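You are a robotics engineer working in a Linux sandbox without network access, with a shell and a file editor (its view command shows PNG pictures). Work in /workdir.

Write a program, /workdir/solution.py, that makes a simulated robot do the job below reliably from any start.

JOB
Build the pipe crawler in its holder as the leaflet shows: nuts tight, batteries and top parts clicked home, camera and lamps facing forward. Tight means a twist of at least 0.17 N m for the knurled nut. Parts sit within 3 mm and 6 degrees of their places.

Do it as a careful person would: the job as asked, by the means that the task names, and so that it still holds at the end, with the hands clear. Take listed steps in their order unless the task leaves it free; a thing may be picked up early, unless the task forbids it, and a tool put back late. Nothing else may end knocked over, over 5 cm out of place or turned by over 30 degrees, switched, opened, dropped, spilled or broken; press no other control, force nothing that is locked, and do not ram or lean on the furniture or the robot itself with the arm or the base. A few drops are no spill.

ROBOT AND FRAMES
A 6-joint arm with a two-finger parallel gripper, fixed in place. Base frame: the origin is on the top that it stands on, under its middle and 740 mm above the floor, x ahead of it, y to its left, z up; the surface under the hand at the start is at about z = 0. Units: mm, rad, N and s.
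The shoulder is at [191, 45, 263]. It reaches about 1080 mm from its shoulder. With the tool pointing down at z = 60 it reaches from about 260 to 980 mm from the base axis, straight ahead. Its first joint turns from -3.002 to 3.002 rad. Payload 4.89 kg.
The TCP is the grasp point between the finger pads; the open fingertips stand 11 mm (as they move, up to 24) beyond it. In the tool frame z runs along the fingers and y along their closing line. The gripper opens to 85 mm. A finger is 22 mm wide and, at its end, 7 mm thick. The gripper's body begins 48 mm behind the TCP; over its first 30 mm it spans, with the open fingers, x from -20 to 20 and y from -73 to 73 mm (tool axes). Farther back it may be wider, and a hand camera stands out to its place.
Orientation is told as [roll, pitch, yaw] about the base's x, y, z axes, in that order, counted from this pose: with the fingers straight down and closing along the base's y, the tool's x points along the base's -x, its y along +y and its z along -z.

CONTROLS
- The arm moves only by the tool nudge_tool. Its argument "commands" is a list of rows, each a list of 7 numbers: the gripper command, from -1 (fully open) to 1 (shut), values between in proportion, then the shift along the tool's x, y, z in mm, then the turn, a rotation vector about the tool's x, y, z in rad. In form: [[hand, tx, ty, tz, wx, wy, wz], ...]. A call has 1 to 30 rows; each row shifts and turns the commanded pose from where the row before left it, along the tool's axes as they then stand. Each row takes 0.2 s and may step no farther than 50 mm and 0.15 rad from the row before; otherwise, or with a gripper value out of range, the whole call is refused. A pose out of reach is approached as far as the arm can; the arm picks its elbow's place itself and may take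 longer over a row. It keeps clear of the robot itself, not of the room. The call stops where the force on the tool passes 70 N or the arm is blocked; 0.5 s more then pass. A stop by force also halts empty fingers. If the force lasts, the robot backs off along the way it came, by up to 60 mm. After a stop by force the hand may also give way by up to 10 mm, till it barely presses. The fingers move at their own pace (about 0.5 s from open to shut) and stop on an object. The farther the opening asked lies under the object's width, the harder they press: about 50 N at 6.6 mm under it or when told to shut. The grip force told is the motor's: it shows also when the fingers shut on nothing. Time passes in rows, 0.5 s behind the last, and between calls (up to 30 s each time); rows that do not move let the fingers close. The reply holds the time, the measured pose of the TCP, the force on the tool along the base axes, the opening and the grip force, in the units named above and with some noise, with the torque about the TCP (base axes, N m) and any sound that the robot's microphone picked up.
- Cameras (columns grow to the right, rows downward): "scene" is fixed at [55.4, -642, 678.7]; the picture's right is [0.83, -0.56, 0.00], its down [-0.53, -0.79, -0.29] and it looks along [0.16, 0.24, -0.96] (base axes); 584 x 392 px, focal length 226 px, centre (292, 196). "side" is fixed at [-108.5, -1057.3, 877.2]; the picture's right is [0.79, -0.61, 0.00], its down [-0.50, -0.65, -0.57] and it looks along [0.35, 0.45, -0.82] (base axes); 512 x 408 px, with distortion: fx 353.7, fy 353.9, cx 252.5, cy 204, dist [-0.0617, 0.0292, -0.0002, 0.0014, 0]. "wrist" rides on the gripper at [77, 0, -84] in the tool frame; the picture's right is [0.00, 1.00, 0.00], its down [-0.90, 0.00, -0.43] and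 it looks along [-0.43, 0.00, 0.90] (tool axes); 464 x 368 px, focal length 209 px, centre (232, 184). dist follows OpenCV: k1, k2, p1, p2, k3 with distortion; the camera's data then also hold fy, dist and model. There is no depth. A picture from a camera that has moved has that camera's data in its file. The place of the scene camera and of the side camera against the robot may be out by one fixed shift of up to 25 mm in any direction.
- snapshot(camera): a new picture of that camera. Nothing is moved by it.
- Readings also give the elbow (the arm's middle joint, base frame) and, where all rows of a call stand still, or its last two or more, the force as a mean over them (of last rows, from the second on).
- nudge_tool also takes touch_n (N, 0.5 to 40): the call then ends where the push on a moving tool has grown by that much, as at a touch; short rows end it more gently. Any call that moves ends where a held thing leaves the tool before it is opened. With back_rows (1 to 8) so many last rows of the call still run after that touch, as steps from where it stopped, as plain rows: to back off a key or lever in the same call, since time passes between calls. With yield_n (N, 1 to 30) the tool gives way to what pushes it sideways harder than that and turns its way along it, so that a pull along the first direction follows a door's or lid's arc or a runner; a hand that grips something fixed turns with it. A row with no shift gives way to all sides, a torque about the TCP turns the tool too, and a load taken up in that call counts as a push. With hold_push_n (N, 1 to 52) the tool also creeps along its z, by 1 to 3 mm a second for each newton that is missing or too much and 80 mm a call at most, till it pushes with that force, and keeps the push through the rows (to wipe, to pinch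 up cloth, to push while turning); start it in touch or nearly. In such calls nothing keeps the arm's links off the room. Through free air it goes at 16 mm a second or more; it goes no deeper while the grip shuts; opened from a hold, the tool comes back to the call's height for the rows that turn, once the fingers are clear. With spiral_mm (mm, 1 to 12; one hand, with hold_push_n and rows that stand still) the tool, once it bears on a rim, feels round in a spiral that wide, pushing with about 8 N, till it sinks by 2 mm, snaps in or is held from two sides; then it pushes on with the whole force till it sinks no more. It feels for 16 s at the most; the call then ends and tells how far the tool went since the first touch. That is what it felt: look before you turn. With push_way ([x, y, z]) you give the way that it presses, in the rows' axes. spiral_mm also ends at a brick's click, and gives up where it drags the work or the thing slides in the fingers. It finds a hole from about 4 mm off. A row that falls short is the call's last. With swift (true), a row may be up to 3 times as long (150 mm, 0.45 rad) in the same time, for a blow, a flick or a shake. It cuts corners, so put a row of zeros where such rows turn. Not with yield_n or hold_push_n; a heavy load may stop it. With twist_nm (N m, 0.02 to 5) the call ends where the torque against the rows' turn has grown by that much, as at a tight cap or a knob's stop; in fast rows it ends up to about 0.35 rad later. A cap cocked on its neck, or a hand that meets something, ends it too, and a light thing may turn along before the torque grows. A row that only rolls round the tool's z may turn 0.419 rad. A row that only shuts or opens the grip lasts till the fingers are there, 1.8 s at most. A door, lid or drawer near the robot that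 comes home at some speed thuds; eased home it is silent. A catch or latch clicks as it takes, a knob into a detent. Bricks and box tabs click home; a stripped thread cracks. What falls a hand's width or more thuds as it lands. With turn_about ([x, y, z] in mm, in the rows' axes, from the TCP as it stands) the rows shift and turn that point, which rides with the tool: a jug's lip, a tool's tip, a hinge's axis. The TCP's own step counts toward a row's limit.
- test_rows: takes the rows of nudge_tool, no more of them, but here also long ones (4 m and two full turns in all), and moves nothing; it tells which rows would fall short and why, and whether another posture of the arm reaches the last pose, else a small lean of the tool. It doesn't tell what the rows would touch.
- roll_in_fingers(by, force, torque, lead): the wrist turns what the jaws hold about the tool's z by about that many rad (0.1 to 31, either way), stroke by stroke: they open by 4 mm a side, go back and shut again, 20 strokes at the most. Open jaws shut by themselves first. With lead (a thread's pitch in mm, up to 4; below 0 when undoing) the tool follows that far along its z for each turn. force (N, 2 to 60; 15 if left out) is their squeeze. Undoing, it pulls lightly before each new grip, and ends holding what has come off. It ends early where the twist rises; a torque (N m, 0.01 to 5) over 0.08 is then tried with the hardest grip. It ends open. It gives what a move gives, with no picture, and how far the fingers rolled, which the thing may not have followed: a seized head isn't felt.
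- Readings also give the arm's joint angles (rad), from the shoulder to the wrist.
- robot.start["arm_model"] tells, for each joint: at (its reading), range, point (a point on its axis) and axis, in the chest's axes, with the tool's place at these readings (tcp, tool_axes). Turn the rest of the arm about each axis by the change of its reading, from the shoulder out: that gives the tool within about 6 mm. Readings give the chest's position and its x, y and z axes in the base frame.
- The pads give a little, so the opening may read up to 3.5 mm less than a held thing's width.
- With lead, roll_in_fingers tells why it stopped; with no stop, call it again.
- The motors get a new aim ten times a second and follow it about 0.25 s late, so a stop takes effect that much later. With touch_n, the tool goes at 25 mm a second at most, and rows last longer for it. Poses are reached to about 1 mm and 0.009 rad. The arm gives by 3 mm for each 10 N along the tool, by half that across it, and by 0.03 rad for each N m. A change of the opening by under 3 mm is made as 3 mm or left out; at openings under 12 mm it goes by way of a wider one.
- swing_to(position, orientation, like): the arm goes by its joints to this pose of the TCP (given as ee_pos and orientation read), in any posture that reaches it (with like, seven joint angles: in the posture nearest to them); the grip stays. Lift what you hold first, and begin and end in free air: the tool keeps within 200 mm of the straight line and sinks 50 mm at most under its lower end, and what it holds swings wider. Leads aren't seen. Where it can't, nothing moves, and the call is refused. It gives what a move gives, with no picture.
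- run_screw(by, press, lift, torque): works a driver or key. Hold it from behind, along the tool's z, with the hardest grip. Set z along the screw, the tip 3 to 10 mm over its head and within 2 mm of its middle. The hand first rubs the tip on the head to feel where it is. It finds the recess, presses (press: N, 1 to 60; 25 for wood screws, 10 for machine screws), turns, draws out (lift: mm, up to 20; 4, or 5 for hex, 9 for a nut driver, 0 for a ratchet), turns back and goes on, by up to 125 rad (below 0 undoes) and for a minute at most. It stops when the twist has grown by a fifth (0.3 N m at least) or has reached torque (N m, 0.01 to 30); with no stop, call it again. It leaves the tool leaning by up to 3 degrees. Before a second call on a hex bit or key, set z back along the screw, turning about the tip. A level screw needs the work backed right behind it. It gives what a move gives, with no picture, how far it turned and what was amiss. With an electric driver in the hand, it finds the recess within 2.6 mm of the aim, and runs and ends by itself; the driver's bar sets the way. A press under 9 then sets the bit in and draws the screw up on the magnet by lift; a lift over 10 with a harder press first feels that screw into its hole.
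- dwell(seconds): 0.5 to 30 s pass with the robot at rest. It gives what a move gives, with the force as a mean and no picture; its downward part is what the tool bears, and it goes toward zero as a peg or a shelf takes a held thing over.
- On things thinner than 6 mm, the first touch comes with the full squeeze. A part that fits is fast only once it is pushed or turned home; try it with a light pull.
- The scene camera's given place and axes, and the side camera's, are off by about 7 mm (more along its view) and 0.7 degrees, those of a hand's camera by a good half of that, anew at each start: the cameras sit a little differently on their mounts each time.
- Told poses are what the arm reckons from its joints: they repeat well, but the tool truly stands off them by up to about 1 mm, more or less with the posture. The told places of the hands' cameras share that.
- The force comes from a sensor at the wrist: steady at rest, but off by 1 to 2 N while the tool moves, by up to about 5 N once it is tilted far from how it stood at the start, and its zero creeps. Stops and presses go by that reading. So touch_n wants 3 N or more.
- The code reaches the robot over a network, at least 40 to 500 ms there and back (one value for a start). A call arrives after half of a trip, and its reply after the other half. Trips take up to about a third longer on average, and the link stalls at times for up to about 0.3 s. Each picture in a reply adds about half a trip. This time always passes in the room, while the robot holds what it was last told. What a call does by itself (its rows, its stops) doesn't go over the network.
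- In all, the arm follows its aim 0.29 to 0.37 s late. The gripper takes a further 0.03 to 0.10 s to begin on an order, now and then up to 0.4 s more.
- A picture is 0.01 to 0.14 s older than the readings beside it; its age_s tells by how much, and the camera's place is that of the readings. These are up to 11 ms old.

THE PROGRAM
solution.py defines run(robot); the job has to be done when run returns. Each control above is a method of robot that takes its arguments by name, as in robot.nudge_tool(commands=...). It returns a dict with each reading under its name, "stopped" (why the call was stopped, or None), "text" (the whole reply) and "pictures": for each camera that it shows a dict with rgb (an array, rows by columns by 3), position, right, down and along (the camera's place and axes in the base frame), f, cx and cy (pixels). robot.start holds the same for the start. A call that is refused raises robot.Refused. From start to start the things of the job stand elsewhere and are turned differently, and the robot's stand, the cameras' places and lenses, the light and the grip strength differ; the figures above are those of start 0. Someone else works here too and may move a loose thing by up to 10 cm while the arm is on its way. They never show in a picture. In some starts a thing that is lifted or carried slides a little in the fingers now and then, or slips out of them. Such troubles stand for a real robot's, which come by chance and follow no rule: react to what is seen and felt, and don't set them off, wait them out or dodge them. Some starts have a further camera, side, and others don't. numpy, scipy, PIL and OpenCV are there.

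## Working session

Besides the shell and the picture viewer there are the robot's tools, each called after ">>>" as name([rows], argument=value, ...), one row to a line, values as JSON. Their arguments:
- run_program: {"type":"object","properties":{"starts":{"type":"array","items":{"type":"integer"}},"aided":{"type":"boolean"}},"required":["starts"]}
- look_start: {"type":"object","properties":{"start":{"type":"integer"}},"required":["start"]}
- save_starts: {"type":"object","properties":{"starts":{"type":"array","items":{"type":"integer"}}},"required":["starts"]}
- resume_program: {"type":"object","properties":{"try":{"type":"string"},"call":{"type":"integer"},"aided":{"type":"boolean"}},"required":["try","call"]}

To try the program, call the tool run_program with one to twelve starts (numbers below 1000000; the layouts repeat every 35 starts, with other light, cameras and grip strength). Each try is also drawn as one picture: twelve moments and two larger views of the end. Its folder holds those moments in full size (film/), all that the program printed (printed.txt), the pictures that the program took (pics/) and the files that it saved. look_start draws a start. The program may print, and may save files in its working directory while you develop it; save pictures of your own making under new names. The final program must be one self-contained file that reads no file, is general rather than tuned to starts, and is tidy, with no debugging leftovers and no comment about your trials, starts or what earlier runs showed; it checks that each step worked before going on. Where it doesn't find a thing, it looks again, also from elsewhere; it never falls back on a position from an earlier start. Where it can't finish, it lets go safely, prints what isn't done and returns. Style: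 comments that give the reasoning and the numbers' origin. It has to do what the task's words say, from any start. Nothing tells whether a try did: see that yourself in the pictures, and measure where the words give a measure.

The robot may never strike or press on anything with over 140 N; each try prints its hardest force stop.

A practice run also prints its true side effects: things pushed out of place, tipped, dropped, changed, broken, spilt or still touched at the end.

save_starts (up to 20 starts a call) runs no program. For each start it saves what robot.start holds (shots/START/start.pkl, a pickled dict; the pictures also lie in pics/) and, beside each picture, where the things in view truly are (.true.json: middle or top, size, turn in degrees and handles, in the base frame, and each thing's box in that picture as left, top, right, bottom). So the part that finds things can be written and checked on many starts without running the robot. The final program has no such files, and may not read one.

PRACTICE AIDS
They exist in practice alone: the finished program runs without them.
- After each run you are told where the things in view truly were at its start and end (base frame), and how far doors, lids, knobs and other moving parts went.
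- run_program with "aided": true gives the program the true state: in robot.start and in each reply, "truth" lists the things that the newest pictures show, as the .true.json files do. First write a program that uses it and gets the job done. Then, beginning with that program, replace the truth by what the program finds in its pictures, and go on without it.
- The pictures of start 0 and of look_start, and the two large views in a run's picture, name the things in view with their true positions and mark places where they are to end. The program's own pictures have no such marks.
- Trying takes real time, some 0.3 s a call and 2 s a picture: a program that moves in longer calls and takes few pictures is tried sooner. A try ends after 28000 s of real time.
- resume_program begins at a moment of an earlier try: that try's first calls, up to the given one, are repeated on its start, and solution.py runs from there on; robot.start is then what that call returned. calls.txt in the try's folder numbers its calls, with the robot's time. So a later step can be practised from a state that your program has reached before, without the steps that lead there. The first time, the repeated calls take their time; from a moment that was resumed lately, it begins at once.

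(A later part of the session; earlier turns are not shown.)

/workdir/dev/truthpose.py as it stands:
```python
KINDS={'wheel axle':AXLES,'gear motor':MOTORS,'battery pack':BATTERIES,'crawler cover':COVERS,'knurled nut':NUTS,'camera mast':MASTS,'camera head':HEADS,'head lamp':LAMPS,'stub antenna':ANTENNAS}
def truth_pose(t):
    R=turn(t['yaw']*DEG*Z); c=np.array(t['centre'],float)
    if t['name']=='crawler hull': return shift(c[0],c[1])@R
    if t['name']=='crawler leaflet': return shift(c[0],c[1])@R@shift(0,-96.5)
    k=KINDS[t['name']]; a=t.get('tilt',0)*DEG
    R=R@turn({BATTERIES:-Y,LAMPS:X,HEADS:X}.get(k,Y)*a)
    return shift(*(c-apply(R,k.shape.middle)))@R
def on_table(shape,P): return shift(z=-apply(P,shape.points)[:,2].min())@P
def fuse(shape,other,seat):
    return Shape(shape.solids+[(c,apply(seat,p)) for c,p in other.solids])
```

```bash
cd /workdir; ls; ls dev dev/src; wc -l dev/src/*; cat dev/build.sh
```

```text
dev
pics
runs
shots
solution.py
start0
dev:
build.sh
ed.py
faronly.py
lib0.py
load.py
m2.py
m3.py
measure.py
mont.py
py
retight.py
show.py
spy.py
src
src_011
src_016
src_ctx4_before
src_ctx5_before
stub.py
surveyonly.py
t1.py
t10.py
t2.py
t3.py
t4.py
t5.py
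t6.py
t7.py
t8.py
t9.py
tcal.py
tdbg.py
tdbg2.py
tfit.py
thull.py
tlabel.py
tloc.py
tmast.py
tmast2.py
tparts.py
tplan.py
tplot.py
tr.py
treach.py
truthpose.py
tseat.py
tslide.py

dev/src:
00_head.py
10_shapes.py
15_parts.py
30_arm.py
35_fit.py
40_find.py
50_plan.py
55_hand.py
58_look.py
60_job.py
   94 dev/src/00_head.py
  139 dev/src/10_shapes.py
  132 dev/src/15_parts.py
  121 dev/src/30_arm.py
  143 dev/src/35_fit.py
  234 dev/src/40_find.py
  323 dev/src/50_plan.py
  102 dev/src/55_hand.py
  208 dev/src/58_look.py
  276 dev/src/60_job.py
 1772 total
#!/bin/bash
# build.sh final | dev [extra files]
cd /workdir/dev
mode=$1; shift
case $mode in
 final) cat src/*.py > ../solution.py;;
 dev) cat src/*.py truthpose.py spy.py "$@" > ../solution.py;;
esac
python3 -c "exec(open('/workdir/solution.py').read())" && wc -l ../solution.py
```

```bash
cd /workdir/dev/src; cat 00_head* 10_shapes* 15_parts*
```

```text
"""Builds the pipe crawler in its holder, in the order of the leaflet.

Every thing is known by a small solid model. Fitting that model to the hand camera's pictures
gives its pose; the same models serve as obstacles for planning. A part that lies on its side,
or out of comfortable reach, is first stood on a free spot. It is then taken from straight above,
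felt into its place and checked there: by the snap of its catch, by its torque, or by sight.

Units are mm, rad and N. A pose is a 4 x 4 matrix, in the base frame unless said otherwise.
"""
import collections
import contextlib
import functools
import itertools

import cv2
import numpy as np
from scipy.spatial import ConvexHull
from scipy.spatial.distance import cdist
from scipy.spatial.transform import Rotation

DEG = np.pi / 180
X, Y, Z = np.eye(3)


class Setback(Exception):
    """A step did not work; looking again and planning anew may still get it done."""


class Impasse(Exception):
    """The job can't be finished."""


# ---------------------------------------------------------------------------------------- poses

def shift(x=0.0, y=0.0, z=0.0):
    pose = np.eye(4)
    pose[:3, 3] = x, y, z
    return pose


def turn(vector):
    pose = np.eye(4)
    pose[:3, :3] = cv2.Rodrigues(np.asarray(vector, float))[0]
    return pose


def frame(y_axis, z_axis, origin):
    """The pose with this z axis, and a y axis as near to the given one as can be."""
    z_axis = unit(z_axis)
    y_axis = unit(y_axis - z_axis * (y_axis @ z_axis))
    pose = shift(*origin)
    pose[:3, :3] = np.c_[np.cross(y_axis, z_axis), y_axis, z_axis]
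    return pose


def inverse(pose):
    return np.linalg.inv(pose)


def apply(pose, points):
    return points @ pose[:3, :3].T + pose[:3, 3]


def unit(vectors):
    return vectors / (np.linalg.norm(vectors, axis=-1, keepdims=True) + 1e-12)


def turn_vector(pose):
    return Rotation.from_matrix(pose[:3, :3]).as_rotvec()


def angle_between(a, b):
    return np.arccos(np.clip(((a[:3, :3] * b[:3, :3]).sum() - 1) / 2, -1, 1))


def distance(a, b):
    return np.linalg.norm(a[:3, 3] - b[:3, 3])


def blend(a, b, share):
    """The pose that lies this share of the straight way from a to b."""
    pose = a @ turn(share * turn_vector(inverse(a) @ b))
    pose[:3, 3] += share * (b[:3, 3] - a[:3, 3])
    return pose


def wrap(angle):
    return (angle + np.pi) % (2 * np.pi) - np.pi


def ramp(value, zero, one):
    return np.clip((value - zero) / (one - zero), 0, 1)


# --------------------------------------------------------------------------------------- shapes

BLACK, METAL, YELLOW, ORANGE, RED, GREEN, BLUE, PRINT, PAPER, BENCH = range(10)


def box(x, y, z, rounding=0.0):
    """Corner points of a box. A span is (from, to), or one number for that much to each side."""
    spans = np.array([(-s, s) if np.isscalar(s) else s for s in (x, y, z)], float)
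    signs = np.array(list(itertools.product((-1, 1), repeat=3)))
    half = (spans[:, 1] - spans[:, 0])[None] / 2
    if rounding:
        arcs = [v for v in itertools.product(range(3), repeat=3) if sum(v) == 2]
        half = half - rounding + rounding * unit(np.array(arcs, float))
    return spans.mean(1) + (signs[:, None] * half).reshape(-1, 3)


def rod(axis, span, radius, at=(0, 0), end_radius=None, sides=16):
    """Corner points of a cylinder or cone along the x, y or z axis (0, 1 or 2)."""
    angles = np.arange(sides) * 2 * np.pi / sides
    circle = np.c_[np.cos(angles), np.sin(angles)]
    return np.vstack([np.insert(circle * r + at, axis, level, axis=1)
                      for level, r in zip(span, (radius, end_radius or radius))])


class Shape:
    """A union of convex solids, each given as (colour, corner points).

    Marks (holes, pockets, print) are solids that stand 0.2 mm proud of the face that bears them:
    so they show their outline and colour like any other solid. They are no obstacles.
    """

    def __init__(self, solids, marks=()):
        self.solids, self.marks = list(solids), list(marks)
        self.colours = np.array([colour for colour, _ in [*solids, *marks]])
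        planes, edges, bulk = [], [], np.zeros(BENCH)
        for colour, points in [*solids, *marks]:
            hull = ConvexHull(points)
            bulk[colour] += hull.volume * (len(planes) < len(solids))
            planes.append(np.unique(hull.equations.round(4), axis=0))
            normals = hull.equations[:, :3]
            for face, corner in np.ndindex(hull.neighbors.shape):
                other = hull.neighbors[face, corner]
                if face < other and normals[face] @ normals[other] < 0.9999:
                    ends = points[np.delete(hull.simplices[face], corner)]
                    edges.append([*ends, normals[face], normals[other]])
        self.planes = np.vstack(planes).astype(np.float32)
        self.first_plane = np.cumsum([0] + [len(p) for p in planes[:-1]])
        self.edges = np.array(edges)
        self.points = np.vstack([points for _, points in solids])
        self.low, self.high = self.points.min(0), self.points.max(0)
        self.middle = (self.low + self.high) / 2
        self.main_colours = [colour for colour in set(self.colours) if bulk[colour] > bulk.max() / 5]
        self.radius = np.linalg.norm(self.points - self.middle, axis=1).max()

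    def joined(self, other, pose):
        """This shape with another one fixed to it in this pose."""
        return Shape(*[own + [(colour, apply(pose, points)) for colour, points in added]
                       for own, added in ((self.solids, other.solids), (self.marks, other.marks))])

    def hit(self, eye, rays):
        """For each ray from the eye: how many ray lengths to the first solid, and its colour."""
        room = -(self.planes[:, :3] @ eye + self.planes[:, 3]).astype(np.float32)[:, None]
        rate = self.planes[:, :3] @ rays.T.astype(np.float32) + np.float32(1e-9)
        crossing = room / rate
        enter = np.maximum.reduceat(np.where(rate < 0, crossing, 0), self.first_plane)
        leave = np.minimum.reduceat(np.where(rate > 0, crossing, np.inf), self.first_plane)
        enter[enter >= leave] = np.inf
        depth = enter.min(0)
        return depth, np.where(np.isfinite(depth), self.colours[enter.argmin(0)], -1)

    def outline(self, eye, spacing):
        """Points on the contours and creases that the eye sees, and the edges' directions there."""
        start, end, left, right = self.edges.transpose(1, 0, 2)
        seen_left, seen_right = ((eye - start) * left).sum(1) > 0, ((eye - start) * right).sum(1) > 0
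        crease = (left * right).sum(1) < 0.55
        shown = (seen_left ^ seen_right) | (seen_left & crease)
        start, way = start[shown], (end - start)[shown]
        lengths = np.linalg.norm(way, axis=1)
        ends = np.cumsum(lengths)
        along = np.arange(spacing / 2, lengths.sum(), spacing)
        edge = np.searchsorted(ends, along)
        points = start[edge] + way[edge] * (1 - (ends[edge] - along) / lengths[edge])[:, None]
        free = self.hit(eye, points - eye)[0] > 1 - 0.15 / np.linalg.norm(points - eye, axis=1)
        return points[free], unit(way[edge][free])

    def clearance(self, points):
        """A lower bound of each point's distance from the shape; below 0 inside it."""
        heights = self.planes[:, :3] @ points.T + self.planes[:, 3:]
        return np.maximum.reduceat(heights, self.first_plane)[:len(self.solids)].min(0)


# The kit's dimensions, by photogrammetry with the hand camera. Each part's frame is as it sits
# in the crawler: x forward, z up, the origin in the middle of its foot (an axle's: on its axis).
BOTH = (-1, 1)
AXLE_X, STUD_X, BATTERY_X = 79, 60, 37
AXLE_Z, POCKET_FLOOR, HULL_TOP, COVER_TOP, STUD_TOP, MAST_TOP = 38, 27, 44, 72, 82, 112
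LAMP_X, LAMP_Y, ANTENNA_X = 94, 16, -93
PEG = 7

# The hull's and the holder's origin is on the table.
HULL_SOLIDS = [(METAL, box(110, 29, (22, HULL_TOP))),
               *[(METAL, rod(2, (HULL_TOP, STUD_TOP), 2.9, (s * STUD_X, 0), sides=10)) for s in BOTH]]
HULL_POCKETS = [(METAL, box((x - half, x + half), y, (40, HULL_TOP + 0.2))) for x, half, y in [
    (0, 17.8, 18.8), *[(s * BATTERY_X, 12.8, 18.8) for s in BOTH],
    *[(s * AXLE_X, half, y) for s in BOTH
      for half, y in ((11.8, 18.8), (4.8, (-28.8, -18.8)), (4.8, (18.8, 28.8)))]]]
HOLDER_SOLIDS = [(BLACK, box(50, 60, (0, 3))), (BLACK, box(115, 17, (0, 30)))]
HULL = Shape(HULL_SOLIDS, HULL_POCKETS)
HULL_IN_HOLDER = Shape(HULL_SOLIDS + HOLDER_SOLIDS, HULL_POCKETS)
AXLE = Shape([*[(BLACK, rod(1, (32 * s, 48 * s), 33, sides=24)) for s in BOTH],
              (METAL, rod(1, (-33, 33), 4, sides=10)), (YELLOW, rod(1, (-5.9, 5.9), 8.8))],
             [(YELLOW, rod(1, (31.6 * s, 48.4 * s), 18.8)) for s in BOTH])
MOTOR = Shape([(BLACK, box(16.8, 17.9, (0, 24))), (METAL, rod(0, (-17, 17), 12, (0, 25)))])
BATTERY = Shape([(BLUE, box(12, 17.9, (0.3, 36.9)))],
                [(PRINT, box(12.2, 11.5, (27.5, 33))), (PRINT, box(12.2, 9.5, (18.5, 24)))])
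COVER = Shape([(YELLOW, box(109.8, 29, (0, 27.8))), (BLACK, box(6.8, 6.8, (27.8, 34.8))),
               *[(BLACK, box(3.8, 3.8, (27.8, 34.8)) + (x, y, 0))
                 for x, y in ((ANTENNA_X, 0), (LAMP_X, LAMP_Y), (LAMP_X, -LAMP_Y))]],
              [(BLACK, rod(2, (20, 28), 3.8, (s * STUD_X, 0), sides=12)) for s in BOTH])
NUT = Shape([(RED, rod(2, (5.2, 15.2), 12.7, sides=24)), (METAL, rod(2, (0, 5.2), 7, sides=10))],
            [(BLACK, rod(2, (-0.2, 15.4), 3.2, sides=12))])
MAST = Shape([(METAL, box(13.8, 13.8, (0, 13.8))), (METAL, box(8.6, 8.6, (13.8, 39.8))),
              (BLACK, box(4.8, 4.8, (39.8, 47.3)))], [(BLACK, box(7.4, 7.4, (-0.2, 5)))])
HEAD = Shape([(GREEN, box(14, 14, (0, 9.1))), (GREEN, box((-20, 16), 16, (9.1, 40), 3.3)),
              (BLACK, rod(0, (16, 24.8), 11.9, (0, 25)))], [(BLACK, box(5.5, 5.5, (-0.2, 5)))])
LAMP = Shape([(BLACK, box(10, 10, (0, 9))), (BLACK, box(10, 10, (7, 27.7), 1.5)),
              (METAL, rod(0, (10, 14), 7.4, (0, 18.5)))], [(BLACK, box(4.5, 4.5, (-0.2, 5)))])
ANTENNA = Shape([(ORANGE, box(10.9, 10.9, (0, 9))), (ORANGE, rod(2, (9, 14), 10.7)),
                 (ORANGE, rod(2, (14, 18), 10.7, end_radius=6)),
                 (ORANGE, rod(2, (17, 55.5), 5.9, end_radius=4.9, sides=12))],
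                [(BLACK, box(4.5, 4.5, (-0.2, 5)))])
# What is only kept clear of. The leaflet leans back by 27 degrees; its origin is on its lower edge.
LEAFLET = Shape([(PAPER, apply(turn(-27 * DEG * X), box(210, (0, 2), (0, 297))))])
WALL = Shape([(METAL, box(2000, (190, 900), (0, 2000)))])
BIN = Shape([(RED, box(75, 118, (0, 125)))])
STAND = Shape([(BLACK, box((-130, 152), (-212, 145), (0, 100))),
               (BLACK, rod(2, (100, 330), 78, (60, 0))), (BLACK, rod(2, (100, 1200), 36, (-90, -160)))])


# ---------------------------------------------------------------------------------------- parts

class Thing:
    def __init__(self, shape, pose=None):
        self.shape, self.pose = shape, pose

    @property
    def middle(self):
        return apply(self.pose, self.shape.middle)

    def clearance(self, points):
        return self.shape.clearance(apply(inverse(self.pose), points))

    def overlaps(self, other):
        """Whether the two reach well into each other."""
        return other.clearance(apply(self.pose, (self.shape.points + self.shape.middle) / 2)).min() < 0

    def hit(self, eye, rays):
        return self.shape.hit(apply(inverse(self.pose), eye), rays @ self.pose[:3, :3])


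class Kind:
    """A kind of part.

    folds: in how many turns about its z axis it looks and works the same.
    ups:   its directions that can point up when it rests on the table, the usual one first.
    grips: (closing line, middle, width) for each pair of faces by which it can be moved about.
    hold:  (closing line, fingertips' place, width) for fitting it from above.
    entry: how far above its seat it starts to engage.
    joint: what keeps it there: "weight", "click" or "thread".
    rolls: whether it is round about its y axis.
    """

    def __init__(self, name, shape, folds, ups, grips, hold, entry, joint, rolls=False):
        self.name, self.shape, self.entry, self.joint = name, shape, entry, joint
        self.twins = [turn(2 * np.pi * k / folds * Z) for k in range(folds)]
        self.alike = [twin @ turn(k * 15 * DEG * Y) for twin in self.twins for k in range(24 if rolls else 1)]
        self.ups = unit(np.array(ups, float))
        self.grips, self.hold = grips, hold

    def yaws(self, up):
        """Turns about the vertical that a search has to try; they shift its far ends by 7 mm at most."""
        span = 2 * np.pi / (len(self.twins) if abs(up[2]) > 0.99 else 1)
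        return np.linspace(0, span, int(np.ceil(span / min(20 * DEG, 14 / self.shape.radius))), endpoint=False)

    def plainest(self, pose):
        """Of the poses that look the same, the one that is nearest to a way of resting."""
        return max((pose @ same for same in self.alike), key=lambda same: (self.ups @ same[2, :3]).max() + same[2, 2] / 99)

    def askew(self, pose, other):
        """The angle between two poses of the part, leaving out turns that make no difference."""
        return min(angle_between(pose @ same, other) for same in self.alike)

    def lodged(self, pose, seat):
        """Whether the part has entered this seat, so that a push or a turn may get it home."""
        x, y, z = pose[:3, 3] - seat[:3, 3]
        return np.hypot(x, y) < 8 and z < self.entry - 1 and self.askew(pose, seat) < 16 * DEG

    def settled(self, pose):
        """The direction that comes out on top if the part is put down as it is."""
        return self.ups[np.argmax(self.ups @ pose[2, :3])]

    def attitudes(self):
        """Turns some 25 degrees apart that cover all the ways in which the part can look."""
        chosen, alike = np.eye(4)[None], np.array(self.alike)
        for vector in Rotation.random(4000, random_state=0).as_rotvec():
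            traces = np.einsum("aij,bij->ab", chosen[:, :3, :3], (turn(vector) @ alike)[:, :3, :3])
            if traces.max() < 1 + 2 * np.cos(25 * DEG):
                chosen = np.vstack([chosen, [turn(vector)]])
        return chosen

    def resting(self, up):
        """Its pose on the table with this direction up and its middle over the origin."""
        pose = inverse(frame(X if abs(up[1]) > 0.7 else Y, up, np.zeros(3)))
        x, y, _ = apply(pose, self.shape.middle)
        return shift(-x, -y, -(self.shape.points @ up).min()) @ pose


class Part(Thing):
    """A loose part; its pose is None while its whereabouts are unknown."""

    def __init__(self, kind, pose=None):
        super().__init__(kind.shape, pose)
        self.kind = kind
        self.last_place = None

    def lose(self, place):
        """Forgets the pose, but not where to look first."""
        self.pose, self.last_place = None, place


AXLES = Kind("wheel axle", AXLE, 2, [Z, Y],
             [(Y, (0, 40, 19), 16), (Y, (0, -40, 19), 16), (X, (0, 0, 0), 17.6), (X, (0, 40, 0), 66)],
             (Y, (0, 40, 9), 16), 16, "weight", rolls=True)
MOTORS = Kind("gear motor", MOTOR, 2, [Z, X, Y],
              [(X, (0, 0, 22), 34), (Y, (0, 0, 15), 35.8)], (X, (0, 0, 19), 34), 17, "weight")
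BATTERIES = Kind("battery pack", BATTERY, 2, [X, Z, Y, -Z],
                 [(Y, (0, 0, 22), 35.8), (X, (0, 0, 22), 24), (Z, (0, 0, 18.6), 36.6)],
                 (Y, (0, 0, 20), 35.8), 17, "click")
COVERS = Kind("cover", COVER, 1, [Z, -Z, Y, -Y],
              [*[(Y, (x, 0, 17), 58) for x in (0, -40, 40, -75, 75)], (X, (0, 0, 31), 13.6)],
              (Y, (0, 0, 8), 58), 38, "weight")
NUTS = Kind("knurled nut", NUT, 12, [Z, -Z, X],
            [(turn(k * 30 * DEG * Z)[:3, 1], (0, 0, 10), 25.4) for k in range(6)],
            (Y, (0, 0, 4), 25.4), STUD_TOP - COVER_TOP, "thread")
MASTS = Kind("camera mast", MAST, 4, [(-1, 0, -0.197), Z],
             [*[(c, (0, 0, z), w) for z, w in ((9, 27.6), (32, 17.2)) for c in (Y, X)], (Z, (0, 0, 23.6), 47.3)],
             (Y, (0, 0, 15), 17.2), PEG, "click")
HEADS = Kind("camera head", HEAD, 1, [Y, -Y, Z, -Z, X],
             [(X, (2.4, 0, 25), 44.8), (Y, (-2, 0, 25), 32), (Z, (0, 0, 20), 40)],
             (Y, (0, 0, 13), 32), 7.5, "click")
LAMPS = Kind("head lamp", LAMP, 1, [Y, -Y, Z, -Z, X, -X],
             [(X, (2, 0, 18.5), 24), (Y, (0, 0, 16), 20), (Z, (0, 0, 13.8), 27.7)],
             (X, (2, 0, 13), 24), PEG, "click")
ANTENNAS = Kind("antenna", ANTENNA, 4, [(-1, 0, -0.135), Z],
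                [(c, (0, 0, z), w) for z, w in ((7, 21.8), (36, 11.2)) for c in (Y, X)],
                (Y, (0, 0, 3), 21.8), PEG, "click")

# The leaflet's steps, each with the part's seat in the hull's frame.
STEPS = [*[(AXLES, shift(s * AXLE_X, 0, AXLE_Z)) for s in BOTH],
         (MOTORS, shift(0, 0, POCKET_FLOOR)),
         *[(BATTERIES, shift(s * BATTERY_X, 0, POCKET_FLOOR)) for s in BOTH],
         (COVERS, shift(0, 0, HULL_TOP)),
         *[(NUTS, shift(s * STUD_X, 0, COVER_TOP)) for s in BOTH],
         (MASTS, shift(0, 0, COVER_TOP)),
         (HEADS, shift(0, 0, MAST_TOP)),
         (ANTENNAS, shift(ANTENNA_X, 0, COVER_TOP)),
         *[(LAMPS, shift(LAMP_X, s * LAMP_Y, COVER_TOP)) for s in BOTH]]
FINISHED = functools.reduce(lambda shape, step: shape.joined(step[0].shape, step[1]), STEPS, HULL_IN_HOLDER)
```

```bash
cd /workdir/dev/src; cat 30_arm* 35_fit* 
```

```text
# -------------------------------------------------------------------------------------- the arm

def fingertip(gap):
    """How far the fingertips stand beyond the TCP: they swing on 57.5 mm links, from 11 to 24."""
    return np.sqrt(57.5 ** 2 - (gap / 2 - 5.5) ** 2) - 33


def finger_solids(gap):
    """Pad, finger back, knuckle and the two links of each finger, as 8 corners in the tool frame."""
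    y, z = gap / 2, fingertip(gap)

    def bar(half_x, y_from, z_from, y_to, z_to):
        return np.array([(x, span[side], level) for x in (-half_x, half_x) for side in (0, 1)
                         for span, level in ((y_from, z_from), (y_to, z_to))])

    finger = [box(11, (y, y + 7), (z - 38, z)),
              bar(8, (y + 7, y + 15), z - 38, (y + 7, y + 12), z - 10),
              box(14, (y + 1, y + 16), (z - 52, z - 37)),
              bar(20, (6, 21), -78, (y + 1, y + 15), z - 39),
              bar(14, (30, 73), -78 + (85 - gap) / 4, (y + 10, y + 33), z - 45)]
    return [solid * (1, side, 1) for solid in finger for side in BOTH]


def lattice(corners, spacing):
    """Points all over the faces of a solid whose 8 corners come in the order of box()."""
    corners = corners.reshape(2, 2, 2, 3)
    counts = [int(np.linalg.norm(np.diff(corners, axis=k), axis=-1).max() / spacing) + 2
              for k in range(3)]
    weights = [np.linspace((1, 0), (0, 1), count) for count in counts]
    outer = np.ones(counts, bool)
    outer[1:-1, 1:-1, 1:-1] = False
    return np.einsum("ai,bj,ck,ijkn->abcn", *weights, corners)[outer]


def as_balls(points, radius=0.0):
    return np.c_[points, np.full(len(points), radius)]


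def move_balls(pose, balls):
    return np.c_[apply(pose, balls[:, :3]), balls[:, 3]]


@functools.lru_cache(maxsize=None)
def finger_balls(gap):
    return as_balls(np.vstack([lattice(solid, 9) for solid in finger_solids(gap)]))


# The gripper's body and the camera on its arm, in the tool frame, with some 5 mm to spare.
BODY_BALLS = np.vstack([as_balls(lattice(box(16, 30, (-75, -52)), 12), 4),
                        as_balls(lattice(box(8, 60, (-88, -78)), 12), 12),
                        as_balls(np.linspace((0, 0, -100), (0, 0, -260), 9), 46),
                        as_balls(lattice(box((66, 98), 14, (-112, -84)), 12), 12),
                        as_balls(np.linspace((80, 0, -115), (40, 0, -145), 4), 20)])


class Arm:
    """Closed-form kinematics, in the posture of the start: elbow up, wrist behind the tool."""

    def __init__(self, start):
        model = start["arm_model"]
        first, shoulder, _, elbow, wrist, bend, flange = np.array(model["point"])
        across, along_link = np.array(model["axis"])[[1, 5]]
        self.origin = first + start["chest position"]
        self.upper = np.linalg.norm(np.cross(elbow - shoulder, across))
        self.fore = np.linalg.norm(np.cross(wrist - elbow, across))
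        self.offset = (flange - first) @ across
        self.link = (bend - flange) @ along_link
        self.tool = (model["tcp"] - bend) @ model["axis"][6]

    def polar(self, point):
        x, y = point[:2] - self.origin[:2]
        return np.hypot(x, y), np.arctan2(y, x)

    def solve(self, pose):
        """The six joint angles for a tool pose, or None."""
        crossing = pose[:3, 3] - self.tool * pose[:3, 2]
        radius, bearing = self.polar(crossing)
        if radius < self.offset + 60:
            return None
        pan = bearing - np.arcsin(self.offset / radius)
        cos, sin = np.cos(pan), np.sin(pan)
        axes = np.array([[cos, sin, 0], [-sin, cos, 0], [0, 0, 1]]) @ pose[:3, :3]
        lean = np.arctan2(axes[0, 2], -axes[2, 2])
        link = np.array([np.cos(lean), 0, np.sin(lean)])
        out = np.sqrt(radius ** 2 - self.offset ** 2) - self.link * link[0]
        up = crossing[2] - self.origin[2] - self.link * link[2]
        bent = (out ** 2 + up ** 2 - self.upper ** 2 - self.fore ** 2) / (2 * self.upper * self.fore)
        elbow, bend = np.arccos(np.clip([bent, axes[1, 2]], -1, 1))
        lift = np.arctan2(out, up) - np.arctan2(self.fore * np.sin(elbow), self.upper + self.fore * bent)
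        roll = np.arctan2(link @ axes[:, 1], -link @ axes[:, 0])
        joints = np.array([pan, lift, elbow, lift + elbow + lean, bend, roll])
        # The joints' ranges, cut where the arm is stretched, folded onto itself or singular.
        low, high = (-2.9, -0.35, 0.07, -0.3, 0.3, -3.0), (2.9, 1.9, 2.72, 3.9, 2.75, 3.0)
        return joints if np.all(joints > low) and np.all(joints < high) else None

    def links(self, joints):
        """The elbow, the forearm's end, and the two wrist joints, turned back to the first joint's zero."""
        _, lift, elbow, wrist = joints[:4]
        lean = wrist - lift - elbow
        knee = self.upper * np.array([np.sin(lift), 0, np.cos(lift)])
        end = knee + self.fore * np.array([np.sin(lift + elbow), 0, np.cos(lift + elbow)])
        beside = end + self.offset * Y
        return knee, end, beside, beside + self.link * np.array([np.cos(lean), 0, np.sin(lean)])

    def pose(self, joints):
        pan, lift, elbow, wrist, bend, roll = joints
        return (shift(*self.origin) @ turn(pan * Z) @ shift(*self.links(joints)[3])
                @ turn((lift + elbow - wrist) * Y) @ turn((np.pi / 2 - bend) * X)
                @ turn(np.pi * Y) @ turn(roll * Z) @ shift(z=self.tool))

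    def balls(self, joints):
        """The upper arm and the forearm, and the wrist, as two sets of balls (x, y, z, radius)."""
        knee, end, beside, crossing = self.links(joints)
        side, turned = self.offset * Y, shift(*self.origin) @ turn(joints[0] * Z)
        shares = np.linspace(0, 1, 10)[:, None]
        rods = [move_balls(turned, as_balls(a + shares * (b - a), radius)) for a, b, radius in (
            (side, knee + side, 62), (knee, end, 48), (end - 20 * Y, beside, 48),
            (1.2 * beside - 0.2 * crossing, crossing, 48))]
        return np.vstack(rods[:2]), np.vstack(rods[2:])


# ------------------------------------------------------------------- fitting shapes to pictures

# How far a pose may be out before a fit: shifts along and turns about x, y and z.
ON_TABLE = np.array([30, 30, 0.3, 0.01, 0.01, 0.5])
UPRIGHT = np.array([30, 30, 8, 0.01, 0.01, 0.5])
ANYHOW = np.array([30, 30, 30, 0.5, 0.5, 0.5])
MOUNTING = np.array([4, 4, 4, 0.008, 0.008, 0.008])         # as given for the hand camera


@functools.lru_cache(maxsize=None)
def gripper_shape(gap):
    """What the hand camera sees of the gripper, widened by 1.5 mm to take in its blurred rim."""
    solids = [*finger_solids(gap), box(24, 36, (-90, -50))]
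    return Shape([(BLACK, (solid[:, None] + box(1.5, 1.5, 1.5)).reshape(-1, 3)) for solid in solids])


def screw(pose, motion, axes):
    """The pose, shifted along and turned about the axes of a frame."""
    return axes @ shift(*motion[:3]) @ turn(motion[3:]) @ inverse(axes) @ pose


def camera_pose(picture):
    pose = shift(*picture["position"])
    pose[:3, :3] = np.c_[picture["right"], picture["down"], picture["along"]]
    return pose


class View:
    """A picture with its camera's pose, and the parts of the robot that may be in it."""

    def __init__(self, picture, error=np.eye(4), robot=()):
        self.told = camera_pose(picture)
        self.pose = self.told @ error
        self.robot = list(robot)
        self.rgb = picture["rgb"].astype(np.float32)
        self.size = np.array(self.rgb.shape[1::-1])
        # The given centre counts from the first pixel's corner, not from its middle.
        self.focal, self.centre = picture["f"], np.array([picture["cx"], picture["cy"]]) - 0.5

    @property
    def eye(self):
        return self.pose[:3, 3]

    def project(self, points):
        local = (points - self.eye) @ self.pose[:3, :3]
        return local[..., :2] / np.maximum(local[..., 2:], 1) * self.focal + self.centre

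    def rays(self, pixels):
        """Through each pixel, one step of depth long."""
        return np.c_[(pixels - self.centre) / self.focal, np.ones(len(pixels))] @ self.pose[:3, :3].T

    def depth(self, points):
        return (points - self.eye) @ self.pose[:3, 2]

    def frames(self, pixels):
        return np.all((pixels > 2) & (pixels < self.size - 3), axis=-1)

    def passes(self, rays, thing):
        """Which rays go through the ball round the thing."""
        ahead = thing.middle - self.eye
        return ahead @ ahead - np.maximum(unit(rays) @ ahead, 0) ** 2 < thing.shape.radius ** 2

    def nearest(self, pixels, things):
        """The depth at which each pixel meets the robot or one of the things."""
        rays, depth = self.rays(pixels), np.full(len(pixels), np.inf)
        for thing in [*self.robot, *things]:
            near = self.passes(rays, thing)
            if near.any():
                depth[near] = np.minimum(depth[near], thing.hit(self.eye, rays[near])[0])
        return depth

    def sees(self, points, things=()):
        pixels = self.project(points)
        return self.frames(pixels) & (self.depth(points) > 20) & (self.depth(points) < self.nearest(pixels, things))

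    @staticmethod
    def sample(image, pixels):
        """The image's values at an array of (column, row) pairs, with two leading axes."""
        return cv2.remap(image, pixels.astype(np.float32), None, cv2.INTER_LINEAR, borderMode=cv2.BORDER_REPLICATE)

    def edges(self, thing, reach, others):
        """Pairs points of the thing's outline with the picture's edges up to reach pixels away.

        Gives the points, the change of their pixel across the edge for each mm that they move,
        how many pixels they miss the edge by, and how sure that edge is (0 to 1).
        """
        mm_per_pixel = np.linalg.norm(thing.middle - self.eye) / self.focal
        points, ways = thing.shape.outline(apply(inverse(thing.pose), self.eye),
                                           max(2 * mm_per_pixel, thing.shape.radius / 30))
        points, ways = apply(thing.pose, points), ways @ thing.pose[:3, :3].T
        seen = self.sees(points, others)
        if not seen.any():
            return np.zeros((0, 3)), np.zeros((0, 3)), np.zeros(0), np.zeros(0)
        points, pixels = points[seen], self.project(points[seen])
        along = unit(self.project(points + 0.1 * ways[seen]) - pixels)
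        across = along[:, ::-1] * (1, -1)
        steps = np.arange(-reach - 1, reach + 1.01, 0.25)
        line = pixels[:, None] + steps[:, None] * across[:, None]
        profile = sum(self.sample(self.rgb, line + k * along[:, None]) for k in (-1, 0, 1)) / 3
        contrast = np.linalg.norm(profile[:, 6:] - profile[:, :-6], axis=2)
        before, here, after = contrast[:, :-2], contrast[:, 1:-1], contrast[:, 2:]
        # A strong edge wins, but only up to a point: a nearer one of fair contrast goes first.
        merit = np.sqrt(here) * (here >= after) * (here > before) * np.exp(-(steps[4:-4] / reach) ** 2)
        best = np.arange(len(points)), merit.argmax(1)
        misses = steps[4:-4][best[1]] + (before - after)[best] / 8 / np.minimum(
            (before - 2 * here + after)[best], -1e-3)
        slopes = np.c_[across * self.focal, -(across * (pixels - self.centre)).sum(1)] @ self.pose[:3, :3].T
        sureness = ramp(here[best], 6, 20) * (merit[best] > 0)
        return points, slopes / self.depth(points)[:, None], np.clip(misses, -reach, reach), sureness


def fit(thing, views, slack=ON_TABLE, others=(), reaches=(4, 2.5, 1.5, 1.5), mounting=None):
    """Moves the thing till its outline lies on the pictures' edges; gives the share that does.

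    With a mounting slack, the camera's place on the hand is corrected along with it.
    """
    axes = shift(*thing.middle)
    prior = np.r_[slack, np.full(6, 1e-6) if mounting is None else mounting] ** -2.0
    moved, share = np.zeros(12), 0.0
    for reach in reaches:
        rows = [np.zeros((0, 15))]
        for view in views:
            points, slopes, misses, sureness = view.edges(thing, reach, others)
            rates = [np.c_[slopes @ at[:3, :3], np.cross(points - at[:3, 3], slopes) @ at[:3, :3]]
                     for at in (axes, view.pose)]
            # Neighbouring points err alike, by about half a pixel: a view counts as 40 points at most.
            rows.append(np.c_[rates[0], -rates[1], misses, sureness, 4 * sureness * 40 / max(len(points), 40)])
        rows = np.vstack(rows)
        if len(rows) < 8:
            return 0.0
        rates, (misses, sureness, weights), step = rows[:, :12], rows[:, 12:].T, np.zeros(12)
        for width in (reach, reach / 2, reach / 3):
            weighted = rates.T * weights / (1 + ((misses - rates @ step) / width) ** 2) ** 2
            step = np.linalg.solve(weighted @ rates + np.diag(prior), weighted @ misses - prior * moved)
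        moved += step
        thing.pose, axes = screw(thing.pose, step[:6], axes), shift(*axes[:3, :3] @ step[:3]) @ axes
        if mounting is not None:
            for view in views:
                view.pose = screw(view.pose, step[6:], view.pose)
        share = np.mean(sureness * np.exp(-(misses - rates @ step) ** 2))
    return share
```

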